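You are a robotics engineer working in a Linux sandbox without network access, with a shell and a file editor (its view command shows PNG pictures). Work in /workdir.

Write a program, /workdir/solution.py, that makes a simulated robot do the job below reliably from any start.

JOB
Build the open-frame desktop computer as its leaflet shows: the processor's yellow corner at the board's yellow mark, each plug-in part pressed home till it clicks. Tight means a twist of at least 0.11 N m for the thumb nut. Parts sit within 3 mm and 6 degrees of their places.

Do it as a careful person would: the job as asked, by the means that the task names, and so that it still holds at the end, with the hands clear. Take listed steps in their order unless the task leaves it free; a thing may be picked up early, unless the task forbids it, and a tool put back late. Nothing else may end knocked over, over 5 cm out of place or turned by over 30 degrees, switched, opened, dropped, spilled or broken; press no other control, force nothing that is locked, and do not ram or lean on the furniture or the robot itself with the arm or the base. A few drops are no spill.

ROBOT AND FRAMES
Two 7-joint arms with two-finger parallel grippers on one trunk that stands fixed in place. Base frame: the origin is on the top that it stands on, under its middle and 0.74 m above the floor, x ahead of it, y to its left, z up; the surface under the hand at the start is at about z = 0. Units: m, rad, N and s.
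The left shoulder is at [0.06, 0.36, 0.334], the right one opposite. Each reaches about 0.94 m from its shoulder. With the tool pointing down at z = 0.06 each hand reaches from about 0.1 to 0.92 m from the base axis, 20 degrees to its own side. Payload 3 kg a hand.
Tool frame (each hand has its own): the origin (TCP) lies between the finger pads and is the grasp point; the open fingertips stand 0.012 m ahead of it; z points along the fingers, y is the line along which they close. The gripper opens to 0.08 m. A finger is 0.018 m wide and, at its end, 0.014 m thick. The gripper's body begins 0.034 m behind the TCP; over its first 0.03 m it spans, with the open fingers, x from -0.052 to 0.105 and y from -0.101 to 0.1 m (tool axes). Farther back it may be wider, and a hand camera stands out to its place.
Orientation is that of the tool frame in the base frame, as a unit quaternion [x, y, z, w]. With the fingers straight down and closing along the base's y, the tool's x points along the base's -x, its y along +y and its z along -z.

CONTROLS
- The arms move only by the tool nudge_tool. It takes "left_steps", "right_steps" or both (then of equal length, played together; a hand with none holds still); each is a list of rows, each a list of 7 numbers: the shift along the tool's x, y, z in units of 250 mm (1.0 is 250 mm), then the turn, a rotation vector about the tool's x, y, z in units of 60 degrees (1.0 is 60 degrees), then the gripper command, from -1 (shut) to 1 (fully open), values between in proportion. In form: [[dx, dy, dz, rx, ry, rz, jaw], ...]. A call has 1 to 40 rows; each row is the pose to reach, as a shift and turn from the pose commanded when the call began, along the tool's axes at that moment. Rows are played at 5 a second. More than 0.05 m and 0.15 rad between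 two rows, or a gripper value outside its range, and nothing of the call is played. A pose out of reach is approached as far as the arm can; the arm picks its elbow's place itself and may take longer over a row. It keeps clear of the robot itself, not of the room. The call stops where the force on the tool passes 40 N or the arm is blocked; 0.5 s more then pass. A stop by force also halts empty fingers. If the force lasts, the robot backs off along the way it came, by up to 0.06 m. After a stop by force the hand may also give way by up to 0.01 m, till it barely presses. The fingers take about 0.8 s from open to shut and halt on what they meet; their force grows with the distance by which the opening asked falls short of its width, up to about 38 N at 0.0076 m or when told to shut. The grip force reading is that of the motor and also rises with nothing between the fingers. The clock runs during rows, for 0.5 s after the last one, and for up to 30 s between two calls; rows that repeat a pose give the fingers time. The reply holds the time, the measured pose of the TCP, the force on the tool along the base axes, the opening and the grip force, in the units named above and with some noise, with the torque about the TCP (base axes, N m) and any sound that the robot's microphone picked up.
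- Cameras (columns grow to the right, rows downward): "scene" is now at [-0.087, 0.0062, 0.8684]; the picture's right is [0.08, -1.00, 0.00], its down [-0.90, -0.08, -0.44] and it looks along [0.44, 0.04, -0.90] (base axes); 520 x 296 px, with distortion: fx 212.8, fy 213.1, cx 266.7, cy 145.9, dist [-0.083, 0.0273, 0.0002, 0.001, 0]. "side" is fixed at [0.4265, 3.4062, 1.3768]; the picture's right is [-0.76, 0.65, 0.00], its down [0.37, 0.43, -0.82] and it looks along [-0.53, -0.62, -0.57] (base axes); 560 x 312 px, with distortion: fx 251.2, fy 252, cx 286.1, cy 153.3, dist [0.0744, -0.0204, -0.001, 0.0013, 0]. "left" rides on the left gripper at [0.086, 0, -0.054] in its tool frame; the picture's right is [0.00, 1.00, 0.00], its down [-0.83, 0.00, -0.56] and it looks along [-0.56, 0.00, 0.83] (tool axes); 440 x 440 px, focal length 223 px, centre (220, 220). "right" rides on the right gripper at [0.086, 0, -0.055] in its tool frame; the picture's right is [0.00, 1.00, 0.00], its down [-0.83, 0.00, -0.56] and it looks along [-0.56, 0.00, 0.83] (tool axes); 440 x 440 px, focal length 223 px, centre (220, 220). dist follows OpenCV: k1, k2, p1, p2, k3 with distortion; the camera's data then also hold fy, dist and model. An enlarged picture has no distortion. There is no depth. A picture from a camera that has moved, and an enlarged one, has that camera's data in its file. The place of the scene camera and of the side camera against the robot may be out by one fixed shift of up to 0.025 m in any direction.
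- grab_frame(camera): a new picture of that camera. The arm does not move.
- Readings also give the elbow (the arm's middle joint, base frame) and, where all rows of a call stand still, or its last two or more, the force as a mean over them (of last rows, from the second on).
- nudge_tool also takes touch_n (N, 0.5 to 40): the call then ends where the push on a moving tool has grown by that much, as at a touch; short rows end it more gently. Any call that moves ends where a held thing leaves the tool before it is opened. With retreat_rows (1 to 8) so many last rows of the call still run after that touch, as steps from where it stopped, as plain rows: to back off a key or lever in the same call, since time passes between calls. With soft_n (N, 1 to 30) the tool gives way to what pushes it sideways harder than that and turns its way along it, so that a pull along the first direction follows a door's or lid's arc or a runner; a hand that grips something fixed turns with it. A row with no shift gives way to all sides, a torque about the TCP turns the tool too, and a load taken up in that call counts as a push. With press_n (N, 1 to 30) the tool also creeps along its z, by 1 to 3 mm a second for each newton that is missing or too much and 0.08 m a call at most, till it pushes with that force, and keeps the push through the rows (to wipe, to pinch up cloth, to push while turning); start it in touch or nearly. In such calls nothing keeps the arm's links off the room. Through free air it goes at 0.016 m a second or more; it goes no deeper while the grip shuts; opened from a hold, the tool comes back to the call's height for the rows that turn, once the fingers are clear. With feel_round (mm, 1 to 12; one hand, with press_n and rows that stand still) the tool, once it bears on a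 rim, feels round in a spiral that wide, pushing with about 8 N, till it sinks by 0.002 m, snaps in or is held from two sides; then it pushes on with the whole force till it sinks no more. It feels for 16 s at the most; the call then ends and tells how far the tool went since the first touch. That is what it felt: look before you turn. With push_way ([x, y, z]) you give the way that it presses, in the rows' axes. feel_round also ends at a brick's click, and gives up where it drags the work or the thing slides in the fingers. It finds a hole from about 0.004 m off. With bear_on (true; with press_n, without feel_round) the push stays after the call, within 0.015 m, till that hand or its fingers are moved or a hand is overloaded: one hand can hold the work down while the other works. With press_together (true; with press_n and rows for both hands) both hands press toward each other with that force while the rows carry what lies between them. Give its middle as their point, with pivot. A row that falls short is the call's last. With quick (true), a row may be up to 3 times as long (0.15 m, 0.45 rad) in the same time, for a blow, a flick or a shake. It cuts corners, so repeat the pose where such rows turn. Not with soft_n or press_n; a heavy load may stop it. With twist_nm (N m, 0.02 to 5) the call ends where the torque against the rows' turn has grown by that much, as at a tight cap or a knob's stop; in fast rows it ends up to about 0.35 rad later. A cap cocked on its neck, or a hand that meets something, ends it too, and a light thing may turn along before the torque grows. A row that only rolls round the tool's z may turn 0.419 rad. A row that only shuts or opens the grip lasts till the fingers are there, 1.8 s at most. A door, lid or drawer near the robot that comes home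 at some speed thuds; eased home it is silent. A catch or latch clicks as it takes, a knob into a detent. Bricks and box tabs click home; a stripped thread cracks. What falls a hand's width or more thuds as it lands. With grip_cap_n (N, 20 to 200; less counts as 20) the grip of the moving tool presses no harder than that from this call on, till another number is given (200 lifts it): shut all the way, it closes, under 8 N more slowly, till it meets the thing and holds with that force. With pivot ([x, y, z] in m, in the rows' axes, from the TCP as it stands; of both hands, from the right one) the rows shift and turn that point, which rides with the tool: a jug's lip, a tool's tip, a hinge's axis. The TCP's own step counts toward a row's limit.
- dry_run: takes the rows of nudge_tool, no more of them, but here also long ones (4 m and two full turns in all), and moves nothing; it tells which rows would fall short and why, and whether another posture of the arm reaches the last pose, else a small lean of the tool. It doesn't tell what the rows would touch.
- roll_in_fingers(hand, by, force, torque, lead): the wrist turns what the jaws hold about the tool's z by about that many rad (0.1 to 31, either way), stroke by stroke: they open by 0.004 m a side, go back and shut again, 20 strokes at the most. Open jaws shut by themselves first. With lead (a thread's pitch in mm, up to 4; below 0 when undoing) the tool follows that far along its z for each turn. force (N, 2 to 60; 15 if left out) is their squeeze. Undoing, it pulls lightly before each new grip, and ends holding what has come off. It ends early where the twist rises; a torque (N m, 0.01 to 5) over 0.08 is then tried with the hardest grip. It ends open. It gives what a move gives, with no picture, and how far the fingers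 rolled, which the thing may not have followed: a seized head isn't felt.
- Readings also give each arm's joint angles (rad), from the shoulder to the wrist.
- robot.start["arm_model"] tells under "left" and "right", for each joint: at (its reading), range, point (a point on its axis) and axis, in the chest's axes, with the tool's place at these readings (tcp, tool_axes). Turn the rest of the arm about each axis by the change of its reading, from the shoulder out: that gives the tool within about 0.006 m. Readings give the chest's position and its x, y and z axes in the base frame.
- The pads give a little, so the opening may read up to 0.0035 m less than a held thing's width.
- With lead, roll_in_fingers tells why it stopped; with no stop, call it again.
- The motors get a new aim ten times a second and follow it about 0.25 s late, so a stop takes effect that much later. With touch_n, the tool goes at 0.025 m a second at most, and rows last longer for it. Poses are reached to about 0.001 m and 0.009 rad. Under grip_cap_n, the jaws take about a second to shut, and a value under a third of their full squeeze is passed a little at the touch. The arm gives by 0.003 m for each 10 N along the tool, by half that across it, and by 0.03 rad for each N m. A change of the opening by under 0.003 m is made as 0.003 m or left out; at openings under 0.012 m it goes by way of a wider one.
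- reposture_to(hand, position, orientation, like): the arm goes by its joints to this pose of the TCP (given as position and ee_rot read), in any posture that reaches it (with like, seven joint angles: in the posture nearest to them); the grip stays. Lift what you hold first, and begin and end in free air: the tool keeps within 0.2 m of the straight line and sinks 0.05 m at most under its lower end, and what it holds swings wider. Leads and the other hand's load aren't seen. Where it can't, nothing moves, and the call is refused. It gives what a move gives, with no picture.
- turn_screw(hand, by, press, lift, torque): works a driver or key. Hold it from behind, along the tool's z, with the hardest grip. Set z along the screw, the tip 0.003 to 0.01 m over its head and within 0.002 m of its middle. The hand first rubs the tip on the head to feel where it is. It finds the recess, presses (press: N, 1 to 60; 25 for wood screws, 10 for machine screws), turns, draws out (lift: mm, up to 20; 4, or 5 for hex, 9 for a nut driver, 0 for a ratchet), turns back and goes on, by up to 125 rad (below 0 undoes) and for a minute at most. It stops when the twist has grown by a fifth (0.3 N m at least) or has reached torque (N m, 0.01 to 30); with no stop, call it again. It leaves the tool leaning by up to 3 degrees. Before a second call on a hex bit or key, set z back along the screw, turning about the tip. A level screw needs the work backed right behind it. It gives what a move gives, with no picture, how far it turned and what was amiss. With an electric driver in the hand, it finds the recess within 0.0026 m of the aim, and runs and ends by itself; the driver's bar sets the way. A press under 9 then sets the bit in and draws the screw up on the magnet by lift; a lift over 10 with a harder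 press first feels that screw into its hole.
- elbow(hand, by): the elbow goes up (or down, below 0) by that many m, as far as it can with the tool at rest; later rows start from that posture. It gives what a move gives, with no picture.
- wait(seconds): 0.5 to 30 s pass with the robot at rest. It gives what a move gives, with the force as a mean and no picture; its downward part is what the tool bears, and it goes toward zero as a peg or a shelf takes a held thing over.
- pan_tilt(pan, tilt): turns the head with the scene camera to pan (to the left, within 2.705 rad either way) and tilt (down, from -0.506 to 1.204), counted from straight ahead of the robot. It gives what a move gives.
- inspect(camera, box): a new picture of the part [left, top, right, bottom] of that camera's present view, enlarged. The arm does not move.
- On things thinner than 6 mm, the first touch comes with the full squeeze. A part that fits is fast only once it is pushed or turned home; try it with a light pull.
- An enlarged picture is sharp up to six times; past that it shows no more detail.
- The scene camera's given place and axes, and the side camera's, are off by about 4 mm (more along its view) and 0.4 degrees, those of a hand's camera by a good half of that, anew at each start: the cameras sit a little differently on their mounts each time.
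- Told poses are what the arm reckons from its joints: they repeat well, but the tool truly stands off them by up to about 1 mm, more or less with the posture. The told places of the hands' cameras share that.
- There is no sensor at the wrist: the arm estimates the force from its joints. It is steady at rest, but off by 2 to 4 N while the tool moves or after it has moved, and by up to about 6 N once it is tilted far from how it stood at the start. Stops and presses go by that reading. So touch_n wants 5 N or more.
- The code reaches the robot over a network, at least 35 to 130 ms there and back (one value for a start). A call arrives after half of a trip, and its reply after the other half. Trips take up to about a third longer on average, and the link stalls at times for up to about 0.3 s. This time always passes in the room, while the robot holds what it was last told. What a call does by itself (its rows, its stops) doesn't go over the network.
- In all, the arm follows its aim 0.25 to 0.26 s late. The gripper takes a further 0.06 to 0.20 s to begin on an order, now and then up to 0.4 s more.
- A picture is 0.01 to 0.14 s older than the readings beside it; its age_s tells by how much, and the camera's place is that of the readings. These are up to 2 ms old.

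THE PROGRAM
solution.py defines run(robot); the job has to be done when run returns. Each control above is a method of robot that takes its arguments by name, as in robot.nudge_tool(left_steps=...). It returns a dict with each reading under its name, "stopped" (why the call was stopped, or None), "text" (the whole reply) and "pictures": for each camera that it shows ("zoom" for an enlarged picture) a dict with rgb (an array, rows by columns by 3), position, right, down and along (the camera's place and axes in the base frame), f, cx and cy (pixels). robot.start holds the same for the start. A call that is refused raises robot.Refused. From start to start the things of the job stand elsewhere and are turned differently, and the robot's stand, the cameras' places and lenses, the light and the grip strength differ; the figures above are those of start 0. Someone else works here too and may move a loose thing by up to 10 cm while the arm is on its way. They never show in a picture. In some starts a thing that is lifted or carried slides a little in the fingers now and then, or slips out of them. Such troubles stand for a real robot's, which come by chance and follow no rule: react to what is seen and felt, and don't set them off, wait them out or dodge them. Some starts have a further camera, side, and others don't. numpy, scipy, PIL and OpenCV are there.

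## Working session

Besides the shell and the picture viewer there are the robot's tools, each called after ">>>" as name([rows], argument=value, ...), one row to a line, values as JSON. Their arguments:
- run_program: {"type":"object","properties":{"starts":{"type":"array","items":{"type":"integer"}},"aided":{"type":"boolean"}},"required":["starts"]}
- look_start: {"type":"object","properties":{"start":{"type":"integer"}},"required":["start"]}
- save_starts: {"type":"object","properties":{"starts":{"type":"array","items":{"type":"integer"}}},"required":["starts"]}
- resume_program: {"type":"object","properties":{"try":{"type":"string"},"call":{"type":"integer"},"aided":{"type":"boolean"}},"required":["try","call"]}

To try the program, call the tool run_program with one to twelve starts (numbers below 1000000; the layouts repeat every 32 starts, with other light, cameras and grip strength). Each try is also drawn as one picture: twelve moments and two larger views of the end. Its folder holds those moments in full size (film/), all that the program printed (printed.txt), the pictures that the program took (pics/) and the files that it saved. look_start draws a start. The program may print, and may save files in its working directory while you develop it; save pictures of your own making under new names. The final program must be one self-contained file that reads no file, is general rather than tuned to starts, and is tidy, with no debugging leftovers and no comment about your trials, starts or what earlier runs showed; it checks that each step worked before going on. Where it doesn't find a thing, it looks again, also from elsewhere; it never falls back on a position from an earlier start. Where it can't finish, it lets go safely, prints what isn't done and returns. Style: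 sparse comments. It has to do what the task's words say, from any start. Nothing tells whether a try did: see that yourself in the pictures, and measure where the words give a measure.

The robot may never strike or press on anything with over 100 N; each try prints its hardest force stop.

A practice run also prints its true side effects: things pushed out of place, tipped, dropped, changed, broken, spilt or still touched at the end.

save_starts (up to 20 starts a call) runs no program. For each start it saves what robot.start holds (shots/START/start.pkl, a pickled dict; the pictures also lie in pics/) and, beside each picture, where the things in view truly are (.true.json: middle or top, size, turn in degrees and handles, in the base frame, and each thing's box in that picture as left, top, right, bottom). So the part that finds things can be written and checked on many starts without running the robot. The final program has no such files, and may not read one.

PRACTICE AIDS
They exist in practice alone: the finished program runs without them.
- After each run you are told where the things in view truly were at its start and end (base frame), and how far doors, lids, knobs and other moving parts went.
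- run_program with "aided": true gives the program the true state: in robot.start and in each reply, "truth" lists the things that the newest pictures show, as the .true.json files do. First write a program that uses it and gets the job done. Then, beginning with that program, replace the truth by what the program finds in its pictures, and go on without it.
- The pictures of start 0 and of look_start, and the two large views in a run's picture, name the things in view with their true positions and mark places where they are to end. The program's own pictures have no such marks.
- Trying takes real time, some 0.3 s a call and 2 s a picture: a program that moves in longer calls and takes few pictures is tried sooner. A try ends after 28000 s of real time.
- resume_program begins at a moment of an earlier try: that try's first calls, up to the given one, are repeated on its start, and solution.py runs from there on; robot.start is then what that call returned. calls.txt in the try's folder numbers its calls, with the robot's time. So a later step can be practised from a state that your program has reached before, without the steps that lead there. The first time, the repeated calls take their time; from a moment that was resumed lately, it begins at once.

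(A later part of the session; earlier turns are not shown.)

>>> run_program(starts=[160,161,162,164,167,169,172,174])

```text
start 160: the program ran to its end; ended at 1489 s after 946 calls; force stops 0; side effects: none; picture: runs/054_start160/film.png
truly, at the start (base frame, m): open computer frame middle [0.363, 0.08, 0.019], turned -91.0 degrees; main board middle [0.346, 0.33, 0.036], turned -92.0 degrees; brass spacer middle [0.515, 0.217, 0.007], turned 65.0 degrees; brass spacer middle [0.544, 0.466, 0.007], turned 140.0 degrees; processor middle [0.53, 0.299, 0.002], turned 92.0 degrees; thumb nut middle [0.343, 0.473, 0.005], turned -25.0 degrees; thumb nut middle [0.395, 0.43, 0.005], turned 117.0 degrees; thumb nut middle [0.587, 0.47, 0.005], turned 130.0 degrees; thumb nut middle [0.331, 0.22, 0.005], turned -1.0 degrees; memory module middle [0.396, -0.092, 0.026], turned -90.0 degrees; memory module middle [0.396, -0.13, 0.026], turned -90.0 degrees; graphics card middle [0.158, -0.147, 0.01], turned 89.0 degrees; power module middle [0.421, -0.175, 0.029], turned -90.0 degrees; drive module middle [0.516, -0.189, 0.007], turned -74.0 degrees; heat sink middle [0.541, 0.085, 0.02], turned -90.0 degrees; cooling fan middle [0.534, -0.063, 0.007], turned -91.0 degrees
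truly, at the end (base frame, m): open computer frame middle [0.362, 0.081, 0.019], turned -92.0 degrees; main board middle [0.362, 0.081, 0.042], turned -92.0 degrees; brass spacer middle [0.441, 0.154, 0.019], turned 82.0 degrees; brass spacer middle [0.435, 0.002, 0.019], turned 138.0 degrees; processor middle [0.53, 0.299, 0.002], turned 92.0 degrees; thumb nut middle [0.343, 0.473, 0.005], turned -25.0 degrees; thumb nut middle [0.395, 0.43, 0.005], turned 117.0 degrees; thumb nut middle [0.587, 0.47, 0.005], turned 130.0 degrees; thumb nut middle [0.288, 0.159, 0.034], turned -12.0 degrees; memory module middle [0.396, -0.092, 0.026], turned -90.0 degrees; memory module middle [0.395, -0.13, 0.026], turned -90.0 degrees; graphics card middle [0.158, -0.147, 0.01], turned 89.0 degrees; wireless card middle [0.435, 0.114, 0.047], turned -92.0 degrees; boot stick middle [0.385, -0.265, 0.03], turned -90.0 degrees; power module middle [0.42, -0.175, 0.029], turned -90.0 degrees; power button module middle [0.281, -0.291, 0.016], turned -80.0 degrees
[]

start 161: the program ran to its end; ended at 1362 s after 895 calls; force stops 0; side effects: none; picture: runs/054_start161/film.png
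truly, at the start (base frame, m): open computer frame middle [0.353, -0.061, 0.019], turned -88.0 degrees; main board middle [0.33, 0.17, 0.036], turned -90.0 degrees; brass spacer middle [0.449, 0.104, 0.007], turned 180.0 degrees; brass spacer middle [0.591, 0.228, 0.007], turned 123.0 degrees; brass spacer middle [0.512, 0.227, 0.007], turned -122.0 degrees; processor middle [0.509, 0.148, 0.002], turned 168.0 degrees; memory module middle [0.365, -0.293, 0.026], turned -87.0 degrees; memory module middle [0.367, -0.331, 0.026], turned -87.0 degrees; graphics card middle [0.452, -0.553, 0.014], turned -33.0 degrees; wireless card middle [0.413, -0.463, 0.025], turned -87.0 degrees; boot stick middle [0.365, -0.466, 0.03], turned -87.0 degrees; power module middle [0.394, -0.374, 0.029], turned -87.0 degrees; power button module middle [0.23, -0.214, 0.008], turned 60.0 degrees; drive module middle [0.556, -0.32, 0.007], turned -73.0 degrees; heat sink middle [0.53, -0.076, 0.02], turned -86.0 degrees; cooling fan middle [0.528, -0.212, 0.007], turned -80.0 degrees
truly, at the end (base frame, m): open computer frame middle [0.352, -0.061, 0.019], turned -87.0 degrees; main board middle [0.353, -0.061, 0.042], turned -87.0 degrees; brass spacer middle [0.432, -0.134, 0.019], turned 162.0 degrees; brass spacer middle [0.28, -0.14, 0.019], turned 133.0 degrees; brass spacer middle [0.425, 0.018, 0.019], turned -126.0 degrees; processor middle [0.509, 0.148, 0.002], turned 168.0 degrees; thumb nut middle [0.273, 0.012, 0.034], turned -159.0 degrees; memory module middle [0.364, -0.293, 0.026], turned -87.0 degrees; memory module middle [0.366, -0.331, 0.026], turned -87.0 degrees; graphics card middle [0.452, -0.553, 0.014], turned -33.0 degrees; wireless card middle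 [0.423, -0.022, 0.047], turned -87.0 degrees; boot stick middle [0.364, -0.467, 0.03], turned -87.0 degrees; power module middle [0.394, -0.375, 0.029], turned -87.0 degrees; power button module middle [0.23, -0.214, 0.008], turned 60.0 degrees; drive module middle [0.556, -0.32, 0.007], turned -73.0 degrees; heat sink middle [0.53, -0.076, 0.02], turned -86.0 degrees
The thumb nut slipped out of the fingers; looking for it.
The thumb nut slipped out of the fingers; looking for it.
[]

start 162: the program ran to its end; ended at 1114 s after 705 calls; force stops 0; side effects: none; picture: runs/054_start162/film.png
truly, at the start (base frame, m): open computer frame middle [0.271, -0.052, 0.019], turned 86.0 degrees; main board middle [0.34, 0.173, 0.036], turned -92.0 degrees; brass spacer middle [0.41, 0.055, 0.007], turned -166.0 degrees; brass spacer middle [0.477, 0.009, 0.007], turned -150.0 degrees; processor middle [0.484, 0.128, 0.002], turned 162.0 degrees; thumb nut middle [0.412, -0.15, 0.005], turned 2.0 degrees; thumb nut middle [0.546, 0.249, 0.005], turned -82.0 degrees; memory module middle [0.41, -0.272, 0.026], turned -95.0 degrees; memory module middle [0.407, -0.31, 0.026], turned -95.0 degrees; graphics card middle [0.289, -0.475, 0.017], turned 29.0 degrees; wireless card middle [0.432, -0.448, 0.025], turned -95.0 degrees; boot stick middle [0.384, -0.444, 0.03], turned -95.0 degrees; power module middle [0.427, -0.357, 0.029], turned -95.0 degrees; power button module middle [0.138, -0.233, 0.008], turned 141.0 degrees; drive module middle [0.533, -0.275, 0.007], turned -107.0 degrees; heat sink middle [0.497, -0.149, 0.02], turned 111.0 degrees
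truly, at the end (base frame, m): open computer frame middle [0.27, -0.053, 0.019], turned 85.0 degrees; main board middle [0.271, -0.054, 0.042], turned 85.0 degrees; brass spacer middle [0.188, -0.123, 0.019], turned 129.0 degrees; brass spacer middle [0.34, -0.135, 0.019], turned -161.0 degrees; processor middle [0.484, 0.128, 0.002], turned 162.0 degrees; thumb nut middle [0.127, 0.001, 0.005], turned 33.0 degrees; thumb nut middle [0.339, -0.135, 0.034], turned -77.0 degrees; thumb nut middle [0.546, 0.249, 0.005], turned -82.0 degrees; memory module middle [0.41, -0.272, 0.026], turned -95.0 degrees; memory module middle [0.407, -0.31, 0.026], turned -95.0 degrees; graphics card middle [0.289, -0.475, 0.017], turned 29.0 degrees; wireless card middle [0.432, -0.448, 0.025], turned -95.0 degrees; boot stick middle [0.384, -0.444, 0.03], turned -95.0 degrees; power module middle [0.273, 0.024, 0.053], turned -95.0 degrees; power button module middle [0.138, -0.233, 0.008], turned 141.0 degrees; drive module middle [0.533, -0.275, 0.007], turned -107.0 degrees
[]

start 164: the program did not end by itself; ended at 134 s after 113 calls; force stops 0; side effects: none; picture: runs/054_start164/film.png
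truly, at the start (base frame, m): open computer frame middle [0.349, -0.046, 0.019], turned -90.0 degrees; main board middle [0.353, 0.181, 0.036], turned -83.0 degrees; brass spacer middle [0.592, 0.194, 0.007], turned -47.0 degrees; processor middle [0.511, 0.113, 0.002], turned -170.0 degrees; thumb nut middle [0.554, 0.197, 0.005], turned -60.0 degrees; memory module middle [0.365, -0.221, 0.026], turned -91.0 degrees; memory module middle [0.364, -0.259, 0.026], turned -91.0 degrees; graphics card middle [0.301, -0.528, 0.01], turned -166.0 degrees; wireless card middle [0.4, -0.395, 0.025], turned -91.0 degrees; boot stick middle [0.352, -0.394, 0.03], turned -91.0 degrees; power module middle [0.388, -0.305, 0.029], turned -91.0 degrees; power button module middle [0.232, -0.382, 0.016], turned -35.0 degrees; drive module middle [0.531, -0.343, 0.007], turned -100.0 degrees; heat sink middle [0.504, -0.061, 0.02], turned -179.0 degrees; cooling fan middle [0.508, -0.228, 0.007], turned -61.0 degrees; computer leaflet middle [0.683, -0.06, 0.133], turned -90.0 degrees
truly, at the end (base frame, m): open computer frame middle [0.349, -0.046, 0.019], turned -90.0 degrees; main board middle [0.353, 0.181, 0.036], turned -83.0 degrees; brass spacer middle [0.592, 0.194, 0.007], turned -47.0 degrees; processor middle [0.511, 0.113, 0.002], turned -170.0 degrees; thumb nut middle [0.554, 0.197, 0.005], turned -60.0 degrees; memory module middle [0.365, -0.221, 0.026], turned -91.0 degrees; memory module middle [0.364, -0.259, 0.026], turned -91.0 degrees; graphics card middle [0.301, -0.528, 0.01], turned -166.0 degrees; wireless card middle [0.4, -0.395, 0.025], turned -91.0 degrees; boot stick middle [0.352, -0.394, 0.03], turned -91.0 degrees; power module middle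 [0.388, -0.305, 0.029], turned -91.0 degrees; power button module middle [0.232, -0.382, 0.016], turned -35.0 degrees; drive module middle [0.531, -0.343, 0.007], turned -100.0 degrees; heat sink middle [0.504, -0.061, 0.02], turned -179.0 degrees; cooling fan middle [0.508, -0.228, 0.007], turned -61.0 degrees; card holder middle [0.328, -0.309, 0.01], turned -91.0 degrees

start 167: the program ran to its end; ended at 1509 s after 1028 calls; force stops 0; side effects: none; picture: runs/054_start167/film.png
truly, at the start (base frame, m): open computer frame middle [0.297, -0.141, 0.019], turned 1.0 degrees; main board middle [0.318, 0.131, 0.036], turned -95.0 degrees; brass spacer middle [0.442, 0.096, 0.007], turned 84.0 degrees; processor middle [0.484, -0.024, 0.016], turned -5.0 degrees; thumb nut middle [0.469, 0.216, 0.005], turned -104.0 degrees; thumb nut middle [0.484, 0.138, 0.005], turned 74.0 degrees; memory module middle [0.346, -0.292, 0.026], turned -90.0 degrees; memory module middle [0.346, -0.33, 0.026], turned -90.0 degrees; graphics card middle [0.394, -0.575, 0.01], turned -162.0 degrees; wireless card middle [0.384, -0.465, 0.025], turned -90.0 degrees; boot stick middle [0.336, -0.465, 0.03], turned -90.0 degrees; power module middle [0.371, -0.375, 0.029], turned -90.0 degrees; power button module middle [0.264, -0.365, 0.016], turned -52.0 degrees; drive module middle [0.544, -0.423, 0.007], turned -173.0 degrees; heat sink middle [0.476, -0.124, 0.02], turned -82.0 degrees; cooling fan middle [0.48, -0.23, 0.007], turned -90.0 degrees
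truly, at the end (base frame, m): open computer frame middle [0.295, -0.141, 0.019], turned 0.0 degrees; main board middle [0.296, -0.142, 0.042], turned 1.0 degrees; brass spacer middle [0.372, -0.066, 0.019], turned 5.0 degrees; brass spacer middle [0.22, -0.066, 0.019], turned 84.0 degrees; processor middle [0.484, -0.024, 0.016], turned -5.0 degrees; thumb nut middle [0.469, 0.216, 0.005], turned -104.0 degrees; thumb nut middle [0.22, -0.218, 0.034], turned 38.0 degrees; thumb nut middle [0.484, 0.138, 0.005], turned 74.0 degrees; memory module middle [0.344, -0.292, 0.026], turned -91.0 degrees; memory module middle [0.344, -0.33, 0.026], turned -91.0 degrees; graphics card middle [0.394, -0.575, 0.01], turned -162.0 degrees; wireless card middle [0.259, -0.07, 0.047], turned 1.0 degrees; boot stick middle [0.333, -0.465, 0.03], turned -91.0 degrees; power module middle [0.368, -0.375, 0.029], turned -91.0 degrees; power button module middle [0.262, -0.364, 0.016], turned -53.0 degrees; drive module middle [0.544, -0.423, 0.007], turned -173.0 degrees
[]

start 169: the program ran to its end; ended at 1268 s after 854 calls; force stops 0; side effects: none; picture: runs/054_start169/film.png
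truly, at the start (base frame, m): open computer frame middle [0.332, -0.067, 0.019], turned -88.0 degrees; main board middle [0.353, 0.198, 0.036], turned -90.0 degrees; processor middle [0.496, 0.114, 0.002], turned -116.0 degrees; thumb nut middle [0.631, 0.289, 0.005], turned 173.0 degrees; memory module middle [0.389, -0.24, 0.026], turned -89.0 degrees; memory module middle [0.39, -0.278, 0.026], turned -89.0 degrees; graphics card middle [0.615, -0.408, 0.01], turned 126.0 degrees; boot stick middle [0.383, -0.413, 0.03], turned -89.0 degrees; power module middle [0.416, -0.323, 0.029], turned -89.0 degrees; power button module middle [0.244, -0.332, 0.016], turned 156.0 degrees; drive module middle [0.309, -0.517, 0.007], turned 50.0 degrees; heat sink middle [0.534, -0.078, 0.02], turned -89.0 degrees; cooling fan middle [0.521, -0.153, 0.007], turned -84.0 degrees; computer leaflet middle [0.683, -0.06, 0.133], turned -90.0 degrees; processor block middle [0.531, 0.02, 0.007], turned -90.0 degrees; card holder middle [0.356, -0.329, 0.01], turned -89.0 degrees
truly, at the end (base frame, m): open computer frame middle [0.33, -0.067, 0.019], turned -89.0 degrees; main board middle [0.33, -0.066, 0.042], turned -89.0 degrees; processor middle [0.496, 0.114, 0.002], turned -116.0 degrees; thumb nut middle [0.631, 0.289, 0.005], turned 173.0 degrees; thumb nut middle [0.253, 0.008, 0.034], turned 124.0 degrees; thumb nut middle [0.264, 0.112, 0.007], turned 137.0 degrees; memory module middle [0.335, -0.102, 0.048], turned -89.0 degrees; memory module middle [0.39, -0.278, 0.026], turned -89.0 degrees; graphics card middle [0.615, -0.408, 0.01], turned 126.0 degrees; wireless card middle [0.431, -0.412, 0.025], turned -89.0 degrees; boot stick middle [0.383, -0.413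, 0.03], turned -89.0 degrees; power module middle [0.416, -0.323, 0.029], turned -89.0 degrees; power button module middle [0.244, -0.332, 0.016], turned 157.0 degrees; drive module middle [0.309, -0.517, 0.007], turned 50.0 degrees; heat sink middle [0.534, -0.078, 0.02], turned -89.0 degrees; cooling fan middle [0.521, -0.153, 0.007], turned -84.0 degrees
[]

start 172: the program ran to its end; ended at 1668 s after 1017 calls; force stops 0; side effects: none; picture: runs/054_start172/film.png
truly, at the start (base frame, m): open computer frame middle [0.226, -0.012, 0.019], turned -90.0 degrees; main board middle [0.251, 0.226, 0.036], turned -91.0 degrees; processor middle [0.41, -0.017, 0.016], turned 5.0 degrees; thumb nut middle [0.457, 0.198, 0.005], turned 149.0 degrees; memory module middle [0.29, -0.186, 0.026], turned -90.0 degrees; memory module middle [0.29, -0.224, 0.026], turned -90.0 degrees; graphics card middle [0.287, -0.47, 0.01], turned 0.0 degrees; boot stick middle [0.281, -0.359, 0.03], turned -90.0 degrees; power module middle [0.315, -0.269, 0.029], turned -90.0 degrees; power button module middle [0.005, -0.236, 0.008], turned -126.0 degrees; drive module middle [0.499, -0.291, 0.007], turned -150.0 degrees; heat sink middle [0.46, 0.341, 0.02], turned -121.0 degrees; cooling fan middle [0.399, -0.111, 0.007], turned -99.0 degrees; computer leaflet middle [0.583, -0.01, 0.133], turned -90.0 degrees; processor block middle [0.422, 0.0, 0.007], turned -54.0 degrees
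truly, at the end (base frame, m): open computer frame middle [0.225, -0.012, 0.019], turned -90.0 degrees; main board middle [0.224, -0.012, 0.042], turned -90.0 degrees; processor middle [0.41, -0.017, 0.016], turned 5.0 degrees; thumb nut middle [0.457, 0.198, 0.005], turned 149.0 degrees; memory module middle [0.29, -0.186, 0.026], turned -90.0 degrees; memory module middle [0.29, -0.224, 0.026], turned -90.0 degrees; graphics card middle [0.287, -0.47, 0.01], turned 0.0 degrees; wireless card middle [0.329, -0.359, 0.025], turned -90.0 degrees; boot stick middle [0.281, -0.359, 0.03], turned -90.0 degrees; power module middle [0.228, -0.089, 0.053], turned -90.0 degrees; power button module middle [0.005, -0.236, 0.008], turned -126.0 degrees; drive module middle [0.499, -0.291, 0.007], turned -150.0 degrees; heat sink middle [0.46, 0.341, 0.02], turned -121.0 degrees; cooling fan middle [0.399, -0.111, 0.007], turned -99.0 degrees
[]

start 174: the program ran to its end; ended at 1389 s after 894 calls; force stops 0; side effects: none; picture: runs/054_start174/film.png
truly, at the start (base frame, m): open computer frame middle [0.353, 0.032, 0.019], turned -89.0 degrees; main board middle [0.324, 0.317, 0.036], turned -100.0 degrees; brass spacer middle [0.451, 0.327, 0.007], turned -130.0 degrees; brass spacer middle [0.487, 0.09, 0.007], turned -18.0 degrees; processor middle [0.507, 0.186, 0.01], turned 79.0 degrees; thumb nut middle [0.501, 0.268, 0.005], turned -143.0 degrees; thumb nut middle [0.519, 0.333, 0.005], turned -120.0 degrees; memory module middle [0.428, -0.138, 0.026], turned -93.0 degrees; memory module middle [0.425, -0.176, 0.026], turned -93.0 degrees; graphics card middle [0.242, -0.26, 0.014], turned -94.0 degrees; wireless card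 middle [0.456, -0.313, 0.025], turned -93.0 degrees; boot stick middle [0.408, -0.31, 0.03], turned -93.0 degrees; power module middle [0.448, -0.222, 0.029], turned -93.0 degrees; power button module middle [0.157, 0.117, 0.008], turned 72.0 degrees; drive module middle [0.547, -0.274, 0.007], turned 81.0 degrees; heat sink middle [0.594, 0.359, 0.02], turned 30.0 degrees
truly, at the end (base frame, m): open computer frame middle [0.353, 0.032, 0.019], turned -89.0 degrees; main board middle [0.353, 0.032, 0.042], turned -90.0 degrees; brass spacer middle [0.277, -0.044, 0.019], turned -167.0 degrees; brass spacer middle [0.428, 0.109, 0.019], turned -19.0 degrees; processor middle [0.507, 0.186, 0.01], turned 79.0 degrees; thumb nut middle [0.501, 0.268, 0.005], turned -143.0 degrees; thumb nut middle [0.519, 0.333, 0.005], turned -120.0 degrees; memory module middle [0.428, -0.138, 0.026], turned -93.0 degrees; memory module middle [0.425, -0.176, 0.026], turned -93.0 degrees; graphics card middle [0.242, -0.26, 0.014], turned -94.0 degrees; wireless card middle [0.456, -0.313, 0.025], turned -93.0 degrees; boot stick middle [0.408, -0.31, 0.03], turned -93.0 degrees; power module middle [0.357, -0.045, 0.053], turned -89.0 degrees; power button module middle [0.157, 0.117, 0.008], turned 72.0 degrees; drive module middle [0.547, -0.274, 0.007], turned 81.0 degrees; heat sink middle [0.594, 0.359, 0.02], turned 30.0 degrees
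[]
```

```bash
cd /workdir; ls runs/054_start164; cat runs/054_start164/printed.txt | tail; tail -22 runs/054_start164/log.txt | cut -c1-200; tail -5 runs/054_start164/calls.txt | cut -c1-200; python3 ev.py 054; grep -n "POPPED\|PULLED\|CLICKS\|covered\|UPSIDE\|TROUBLE" runs/054_start*/log.txt | cut -c1-150
```

```text
calls.txt
film
film.png
full.txt
log.txt
pics
printed.txt
solution.py
calibration left 0.4,1.4,-1.7 0.82
calibration left 0.5,1.5,-1.7 0.88
calibration right -0.6,-1.9,2.8 0.89
calibration right -0.6,-1.9,2.8 0.89
overview [('frame', np.float64(1.1), array([349.66, -40.92,   0.  ,  -0.01,  -0.  , -89.78])), ('main board', np.float64(0.64), array([360.65, 189.14,  23.  ,  -0.  ,  -0.  , -79.73])), ('card holder'
survey frame 0.62 350.8,-45.1,0.0,-0.0,0.0,-89.6 350.8,-45.2,0.0,-0.0,-0.0,-89.8
survey main board 0.58 354.1,181.2,23.0,-0.0,0.0,-82.4 361.8,184.8,23.0,-0.0,-0.0,-79.7
survey card holder 0.67 330.5,-308.7,-0.0,0.0,-0.0,-90.7 331.4,-308.1,-0.0,-0.0,-0.0,-90.8
found fan 0.86 509.8,-228.0,0.1,0.0,0.0,28.5
found drive 1.06 535.0,-342.9,-0.0,0.0,0.0,80.0
found processor block 1.14 533.3,20.5,-0.0,0.0,0.0,89.5
found processor 1.03 511.6,114.3,0.0,0.0,0.0,-169.3
found heat sink 0.93 506.7,-59.9,0.0,0.0,0.0,0.8
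found thumb nut 1.19 553.8,198.8,0.0,0.0,0.0,0.0
found thumb nut 1.18 430.2,340.8,0.0,0.0,0.0,0.0
found thumb nut 1.17 258.3,161.7,0.0,0.0,0.0,-0.0
found thumb nut 1.17 175.1,7.5,0.0,0.0,0.0,0.0
found spacer 1.17 439.0,300.8,0.0,0.0,0.0,-0.0
found spacer 1.16 454.0,143.2,0.0,0.0,0.0,0.0
found spacer 1.14 592.3,195.5,0.0,0.0,0.0,0.0
found spacer 1.14 272.3,328.9,0.0,0.0,0.0,0.0
109 130.7 s wait
110 130.8 s inspect
111 132.2 s reposture_to
112 133.3 s wait
113 133.6 s inspect
054_start160 spacer:pDLpDLp. spacer:pDLpDLp. spacer:p.a nut:pDLp.Uh. wireless card:L
054_start161 spacer:pDLp. spacer:pDTDLp. spacer:pDLp. nut:pDSLpDSLp.Uh. wireless card:L
054_start162 spacer:pDTDLp. spacer:ppDLpDLp. spacer:pDLp. nut:pDTDLp.
054_start164 
054_start167 spacer:pDLp.aa spacer:pDLpDLp. spacer:p.a nut:pLpDLpgp.UhDLp. wireless card:pMp. wireless card:L
054_start169 spacer:pDLpDLpLTLp. spacer:pDTDLp. nut:pDLp. memory:Lp.
054_start172 spacer:pgDgLpDTDLp. spacer:pDFLpDLpDLp. spacer:RpDLp. nut:pDTDLp.
054_start174 spacer:pDLpDLp. spacer:pDLpDLpDLpDLp. spacer:pgp. nut:pDLp.Uh.
runs/054_start160/log.txt:221:NUT UPSIDE DOWN 0.4
runs/054_start160/log.txt:312:PULLED 0 0.1,0.0,0.6
runs/054_start160/log.txt:313:POPPED wireless card
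runs/054_start160/log.txt:329:CLICKS 1
runs/054_start161/log.txt:83:TROUBLE <run_path>.Trouble: no place to lay the spacer down
runs/054_start161/log.txt:217:NUT UPSIDE DOWN -0.49
runs/054_start161/log.txt:299:PULLED 0 2.3,-1.3,-2.2
runs/054_start161/log.txt:300:POPPED wireless card
runs/054_start161/log.txt:320:CLICKS 1
runs/054_start162/log.txt:33:TROUBLE <run_path>.Trouble: no place to lay the spacer down
runs/054_start162/log.txt:193:TROUBLE <run_path>.Trouble: no place to lay the thumb nut down
runs/054_start162/log.txt:292:PULLED 1 1.7,-7.1,-12.2
runs/054_start162/log.txt:293:CLICKS 1
runs/054_start167/log.txt:256:NUT UPSIDE DOWN 0.35
runs/054_start167/log.txt:369:PULLED 0 1.2,2.0,1.0
runs/054_start167/log.txt:370:POPPED wireless card
runs/054_start167/log.txt:393:CLICKS 1
runs/054_start169/log.txt:88:TROUBLE <run_path>.Trouble: no grip on the spacer
runs/054_start169/log.txt:149:TROUBLE <run_path>.Trouble: no place to lay the spacer down
runs/054_start169/log.txt:316:PULLED 0 0.2,-0.1,-0.3
runs/054_start169/log.txt:317:POPPED memory module
runs/054_start169/log.txt:358:CLICKS 1
runs/054_start172/log.txt:60:TROUBLE <run_path>.Trouble: no place to lay the spacer down
runs/054_start172/log.txt:235:TROUBLE <run_path>.Trouble: no place to lay the thumb nut down
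runs/054_start172/log.txt:362:PULLED 1 -0.2,3.7,-10.5
runs/054_start172/log.txt:363:CLICKS 1
runs/054_start174/log.txt:261:NUT UPSIDE DOWN 0.15
runs/054_start174/log.txt:348:PULLED 1 -0.9,3.9,-10.8
runs/054_start174/log.txt:349:CLICKS 1
```

```bash
cd /workdir && grep "FORCED\|^FOUND\|^LOST\|^width\|MISSED\|checkpoint\|UPSIDE\|heard" runs/054_start16[0129]/log.txt | grep -v "^.*checkpoint" | sed 's/runs.054_start//; s/.log.txt//' | cut -c1-130 | head -150
```

```text
160:width 11.0 for 12.0 N 32.2 -0.1,0.1,-0.2
160:FORCED DROP spacer
160:LOST spacer 165.9,140.1,36.2,0.2,68.0,0.3
160:FOUND spacer 1.16 217.2,138.3,5.5,-90.0,-64.5,80.0 210.3,139.5,5.5
160:width 10.4 for 12.0 N 32.3 0.9,-0.0,-0.4
160:LOST spacer 179.9,118.3,16.9,173.2,-13.6,105.5
160:FOUND spacer 1.25 181.2,124.5,-0.6,0.0,0.0,-117.7 181.2,124.5,6.4
160:width 11.2 for 12.0 N 31.8 0.1,-0.4,-0.0
160:width 10.4 for 12.0 N 32.4 0.3,0.2,-0.3
160:width 11.0 for 12.0 N 32.0 -0.1,0.3,-0.0
160:FORCED DROP spacer
160:LOST spacer 166.2,140.1,36.3,0.5,68.1,0.3
160:FOUND spacer 1.24 214.4,132.6,5.5,90.0,31.6,-101.1 207.5,133.9,5.5
160:width 10.4 for 12.0 N 31.3 -0.1,-0.1,0.2
160:LOST spacer 177.8,140.1,16.9,-167.0,7.9,-131.4
160:FOUND spacer 1.26 182.2,139.1,13.9,-180.0,0.0,-103.6 182.2,139.1,6.9
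160:width 11.2 for 12.0 N 31.9 -0.4,0.1,0.1
160:width 11.2 for 12.0 N 32.4 -0.6,0.2,0.4
160:width 24.8 for 24.7 N 31.8 -0.2,-0.2,-0.2
160:width 14.2 for 16.0 N 31.9 0.1,0.1,0.0
160:FORCED DROP thumb nut
160:LOST thumb nut 167.2,137.5,46.1,-0.4,67.9,9.7
160:FOUND thumb nut 1.29 192.7,141.6,-0.2,0.0,0.0,-101.4 192.7,141.6,4.8
160:width 14.2 for 16.0 N 31.8 0.4,-0.4,0.1
160:NUT UPSIDE DOWN 0.4
160:width 13.9 for 16.0 N 32.2 0.2,0.2,0.2
160:width 13.9 for 16.0 N 31.2 -0.2,0.1,-0.3
160:width 3.4 for 4.0 N 32.2 0.4,-0.1,-0.2
160:#869 nudge_tool {'touch_n': 7} z 53.4 F -0.7,-0.3,2.1 Mz 0.09 w 3.4 heard: snap | stopped in row 7 (right hand): TOUCH (on lin
160:#881 nudge_tool {} z 59.5 F 0.1,0.0,0.6 Mz 0.16 w 3.4 heard: pop
160:LOST wireless card 436.6,113.7,30.7,0.1,-0.0,-92.2
160:FOUND wireless card 0.62 435.4,114.4,30.9,-0.2,0.1,-91.1 434.3,114.4,46.9
160:#943 nudge_tool {'touch_n': 6} z 75.3 F -1.2,-0.1,0.2 Mz 0.06 w 0.0 heard: snap | stopped in row 7 (left hand): TOUCH (on line
161:width 11.1 for 12.0 N 34.7 0.1,-0.3,-0.7
161:FORCED DROP spacer
161:LOST spacer 445.5,319.6,36.4,0.2,68.0,0.3
161:FOUND spacer 1.22 490.2,323.7,5.2,-90.0,-48.8,93.9 483.2,323.2,5.2
161:width 11.1 for 12.0 N 34.8 0.1,-0.1,0.0
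161:width 10.8 for 12.0 N 34.7 -0.0,-0.1,0.1
161:width 11.1 for 12.0 N 35.6 0.1,0.2,0.1
161:FORCED DROP spacer
161:LOST spacer 540.8,239.9,0.9,-0.6,-0.1,-10.0
161:FOUND spacer 1.14 541.3,240.0,14.4,180.0,0.0,-128.0 541.3,240.0,7.4
161:width 10.9 for 12.0 N 35.3 -0.7,-0.2,0.6
161:width 10.4 for 12.0 N 35.0 -0.0,-0.2,0.0
161:LOST spacer 502.5,260.1,3.5,10.2,-11.2,-39.0
161:FOUND spacer 1.19 502.8,260.4,14.2,180.0,0.0,-133.1 502.8,260.4,7.2
161:width 10.5 for 12.0 N 35.0 0.4,0.1,-0.2
161:width 24.9 for 24.7 N 35.2 -0.1,0.2,0.1
161:width 14.8 for 16.0 N 35.4 -0.0,-0.1,-0.1
161:FORCED DROP thumb nut
161:LOST thumb nut 187.5,99.4,68.9,-0.7,68.0,-0.6
161:FOUND thumb nut 1.33 263.2,90.0,7.3,-90.0,44.9,-2.0 263.3,95.0,7.3
161:width 14.1 for 16.0 N 35.0 0.4,-0.4,-0.1
161:LOST thumb nut 200.8,102.9,72.3,-18.0,17.7,-146.0
161:FOUND thumb nut 1.3 210.6,131.6,0.3,0.0,0.0,-71.0 210.6,131.6,5.3
161:width 14.8 for 16.0 N 34.8 0.2,0.5,-0.2
161:NUT UPSIDE DOWN -0.49
161:width 14.6 for 16.0 N 35.0 -0.6,0.2,0.4
161:width 14.7 for 16.0 N 35.2 -0.2,0.2,0.3
161:width 3.5 for 4.0 N 35.3 -0.4,-0.2,0.1
161:#752 nudge_tool {'touch_n': 7} z 52.8 F 0.7,-0.7,-1.7 Mz 0.08 w 3.5 heard: snap | stopped in row 7 (right hand): TOUCH (on lin
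161:#763 nudge_tool {} z 57.7 F 2.3,-1.3,-2.2 Mz 0.08 w 3.5 heard: pop
161:LOST wireless card 423.7,-22.3,30.3,-0.0,-0.1,-87.4
161:FOUND wireless card 0.58 425.0,-22.0,32.2,0.4,0.1,-87.6 423.8,-22.1,48.2
161:#892 nudge_tool {'touch_n': 6} z 75.0 F 1.8,-1.2,-1.9 Mz 0.21 w 0.0 heard: snap | stopped in row 7 (right hand): TOUCH (on lin
162:width 10.9 for 12.0 N 28.6 -0.2,-0.8,-0.3
162:FORCED DROP spacer
162:LOST spacer 460.6,-60.1,0.9,0.3,-0.0,-0.0
162:FOUND spacer 1.19 460.5,-60.3,0.5,-0.0,0.0,166.9 460.5,-60.3,7.5
162:width 10.5 for 12.0 N 28.1 0.0,-0.9,-0.3
162:width 11.2 for 12.0 N 28.1 -0.3,0.2,0.2
162:width 10.9 for 12.01 N 28.3 0.3,0.1,-0.0
162:LOST spacer 460.5,339.4,1.8,0.3,0.3,-90.0
162:FOUND spacer 1.15 460.9,338.4,0.0,-0.0,0.0,-104.7 460.9,338.4,7.0
162:width 11.2 for 12.0 N 27.9 0.2,0.2,0.4
162:FORCED DROP spacer
162:LOST spacer 446.4,341.1,36.2,0.4,68.1,-4.2
162:FOUND spacer 1.31 475.7,342.5,5.1,-90.0,-87.3,-74.0 482.4,344.4,5.1
162:width 10.9 for 12.0 N 28.1 -0.0,0.9,-0.0
162:width 10.5 for 12.0 N 28.2 0.4,0.0,0.3
162:LOST spacer 482.3,320.0,3.3,-0.8,-15.2,-11.4
162:FOUND spacer 1.16 483.2,319.3,-0.5,-0.0,0.0,76.0 483.2,319.3,6.5
162:width 10.9 for 12.0 N 28.1 0.1,-0.1,0.2
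162:width 25.1 for 24.7 N 28.3 -0.1,-0.0,0.1
162:width 15.2 for 16.0 N 28.5 0.0,0.6,-0.2
162:FORCED DROP thumb nut
162:LOST thumb nut 460.0,-59.6,1.0,-0.0,0.1,-0.2
162:FOUND thumb nut 1.2 459.9,-59.3,0.3,0.0,-0.0,40.0 459.9,-59.3,5.3
162:width 15.2 for 16.0 N 27.8 0.4,0.7,0.2
162:width 8.7 for 9.0 N 28.3 -0.3,-0.1,-0.3
162:#683 nudge_tool {} z 63.5 F -2.7,-5.9,11.4 Mz 0.11 w 8.7 heard: snap
169:width 11.1 for 12.0 N 36.7 -0.5,-0.4,0.3
169:FORCED DROP spacer
169:LOST spacer 186.3,117.6,46.8,0.3,67.8,10.3
169:FOUND spacer 1.25 225.2,125.1,5.0,-90.0,79.5,-103.5 232.0,123.4,5.0
169:width 10.4 for 12.0 N 36.7 -0.2,0.3,-0.1
169:LOST spacer 199.8,118.5,16.8,-177.0,15.1,-93.0
169:FOUND spacer 1.24 201.2,122.9,13.8,180.0,-0.0,76.8 201.2,122.9,6.8
169:LOST spacer 200.8,122.7,-1.2,-0.0,0.1,16.8
169:FOUND spacer 0.88 351.2,121.6,24.7,76.1,-68.4,-77.2 344.3,121.6,25.3
169:LOST spacer 351.2,121.6,24.7,76.1,-68.4,-77.2
169:FOUND spacer 1.17 231.2,187.2,13.8,180.0,-0.0,-21.8 231.2,187.2,6.8
169:width 10.9 for 12.0 N 36.4 -0.0,0.4,0.4
169:width 11.1 for 12.0 N 37.3 -0.2,0.3,-0.4
169:width 11.1 for 12.0 N 37.0 -0.3,0.0,-0.0
169:FORCED DROP spacer
169:LOST spacer 539.8,220.4,1.8,-0.1,0.0,0.3
169:FOUND spacer 1.2 540.9,219.4,-0.1,0.0,-0.0,-143.6 540.9,219.4,6.9
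169:width 10.9 for 12.0 N 37.2 -0.5,0.5,0.2
169:width 10.5 for 12.0 N 36.7 0.0,0.1,-0.1
169:width 24.8 for 24.7 N 37.3 -0.6,0.1,0.2
169:width 14.8 for 16.0 N 36.8 -0.9,-0.2,-0.1
169:FORCED DROP thumb nut
169:LOST thumb nut 227.9,102.3,54.5,-0.3,67.8,-10.3
169:FOUND thumb nut 1.24 260.7,108.6,7.4,-90.0,-81.2,-43.1 264.2,112.3,7.4
169:width 14.3 for 16.0 N 37.3 0.1,0.6,0.1
169:width 5.4 for 6.0 N 37.0 -0.8,-0.6,0.1
169:#776 nudge_tool {} z 55.6 F -2.0,-5.0,20.1 Mz -0.07 w 5.4 heard: snap
169:#790 nudge_tool {} z 64.2 F 0.2,-0.1,-0.3 Mz -0.01 w 5.4 heard: pop
169:LOST memory module 335.1,-100.0,32.1,0.0,-0.0,-89.0
169:FOUND memory module 0.87 335.2,-102.4,33.0,0.0,0.0,-89.1 335.2,-102.4,50.0
169:width 5.4 for 6.0 N 37.3 -0.3,0.3,-0.0
169:#846 nudge_tool {} z 55.1 F -3.2,-7.3,18.3 Mz -0.01 w 5.4 heard: snap
```

```bash
cd /workdir && head -c 700 runs/054_start164/full.txt; echo; tail -c 600 runs/054_start164/full.txt; echo; free -m; cat /sys/fs/cgroup/memory.max /sys/fs/cgroup/memory.peak /sys/fs/cgroup/memory.events 2>/dev/null; df -h /workdir /tmp | cat; du -sh runs; dmesg 2>/dev/null | tail -5; ls runs/051_start130; head -c 400 runs/051_start130/full.txt
```

```text
#1 nudge_tool {'left_steps': ([0.0, 0.0, 0.0, 0.0, 0.0, 0.0, 0.25], 1)} 
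t: 1.0
left_position: [0.6288, 0.2587, 0.3082]
left_ee_rot: [0.0, 1.0, 0.0, 0.0]
left_contact_force: [0.0, 0.0, 0.1]
left_mean force: [0.01, -0.01, -0.02]
left_moment: [0.0, 0.0, 0.0]
left_grip_width: 0.0499
left_finger_force: 0.0
left_joint angles: [0.11, 0.112, 0.068, 1.991, -0.009, 1.038, 0.182]
left_elbow: [0.175, 0.342, 0.639]
right_position: [0.5176, -0.2239, 0.2948]
right_ee_rot: [0.0, 1.0, 0.0, 0.001]
right_contact_force: [0.0, 0.1, -0.2]
right_mean force: [0.0, 0.0, -0.16]
right_moment: [-0.01, 0.01, -0.01]
right_grip_width: 0.08
right_finger_force: 0.0
right_joint angles: [0.199, -0.166, 0.087, 2.361, 0.017, 0
_position: [0.22, -0.4572, 0.3385]
right_ee_rot: [0.252, 0.899, -0.072, -0.352]
right_contact_force: [-0.7, -1.7, -2.0]
right_mean force: [-0.64, -1.72, -2.04]
right_moment: [0.12, 0.13, -0.34]
right_grip_width: 0.0499
right_finger_force: 0.0
right_joint angles: [-0.34, -0.677, 0.009, 2.672, -0.178, 1.859, 0.223]
right_elbow: [-0.0661, -0.315, 0.6319]
chest position: [-0.0, 0.0, 0.3339]
chest axes: [[1.0, 0.0, 0.0], [0.0, 1.0, 0.0], [0.0, 0.0, 1.0]]
head pan, tilt: [0.0, 1.051]
#113 inspect {'camera': 'right', 'box': [110.0, 110.0, 330.0, 330.0]} 
2.00 times; it has an f, cx and cy of its own

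               total        used        free      shared  buff/cache   available
Mem:            3984         427        2693          13        1132        3557
Swap:              0           0           0
Filesystem      Size  Used Avail Use% Mounted on
/dev/vda        252G   21G   61G  26% /
/dev/vda        252G   21G   61G  26% /
19G	runs
calls.txt
ck_survey.pk
film
film.png
full.txt
log.txt
pics
printed.txt
solution.py
#1 nudge_tool {'left_steps': ([0.0, 0.0, 0.0, 0.0, 0.0, 0.0, 0.25], 1)} 
t: 1.0
left_position: [0.6048, 0.0824, 0.2409]
left_ee_rot: [0.0, 1.0, 0.0, 0.0]
left_contact_force: [0.0, -0.2, 0.0]
left_mean force: [0.01, -0.11, -0.09]
left_moment: [0.02, -0.01, 0.02]
left_grip_width: 0.05
left_finger_force: 0.1
left_joint angles: [0.38, 0.284, 0.096, 1.936, -0.035, 0.923, 0.494]
left_elbow: [0.213, 0.29
```

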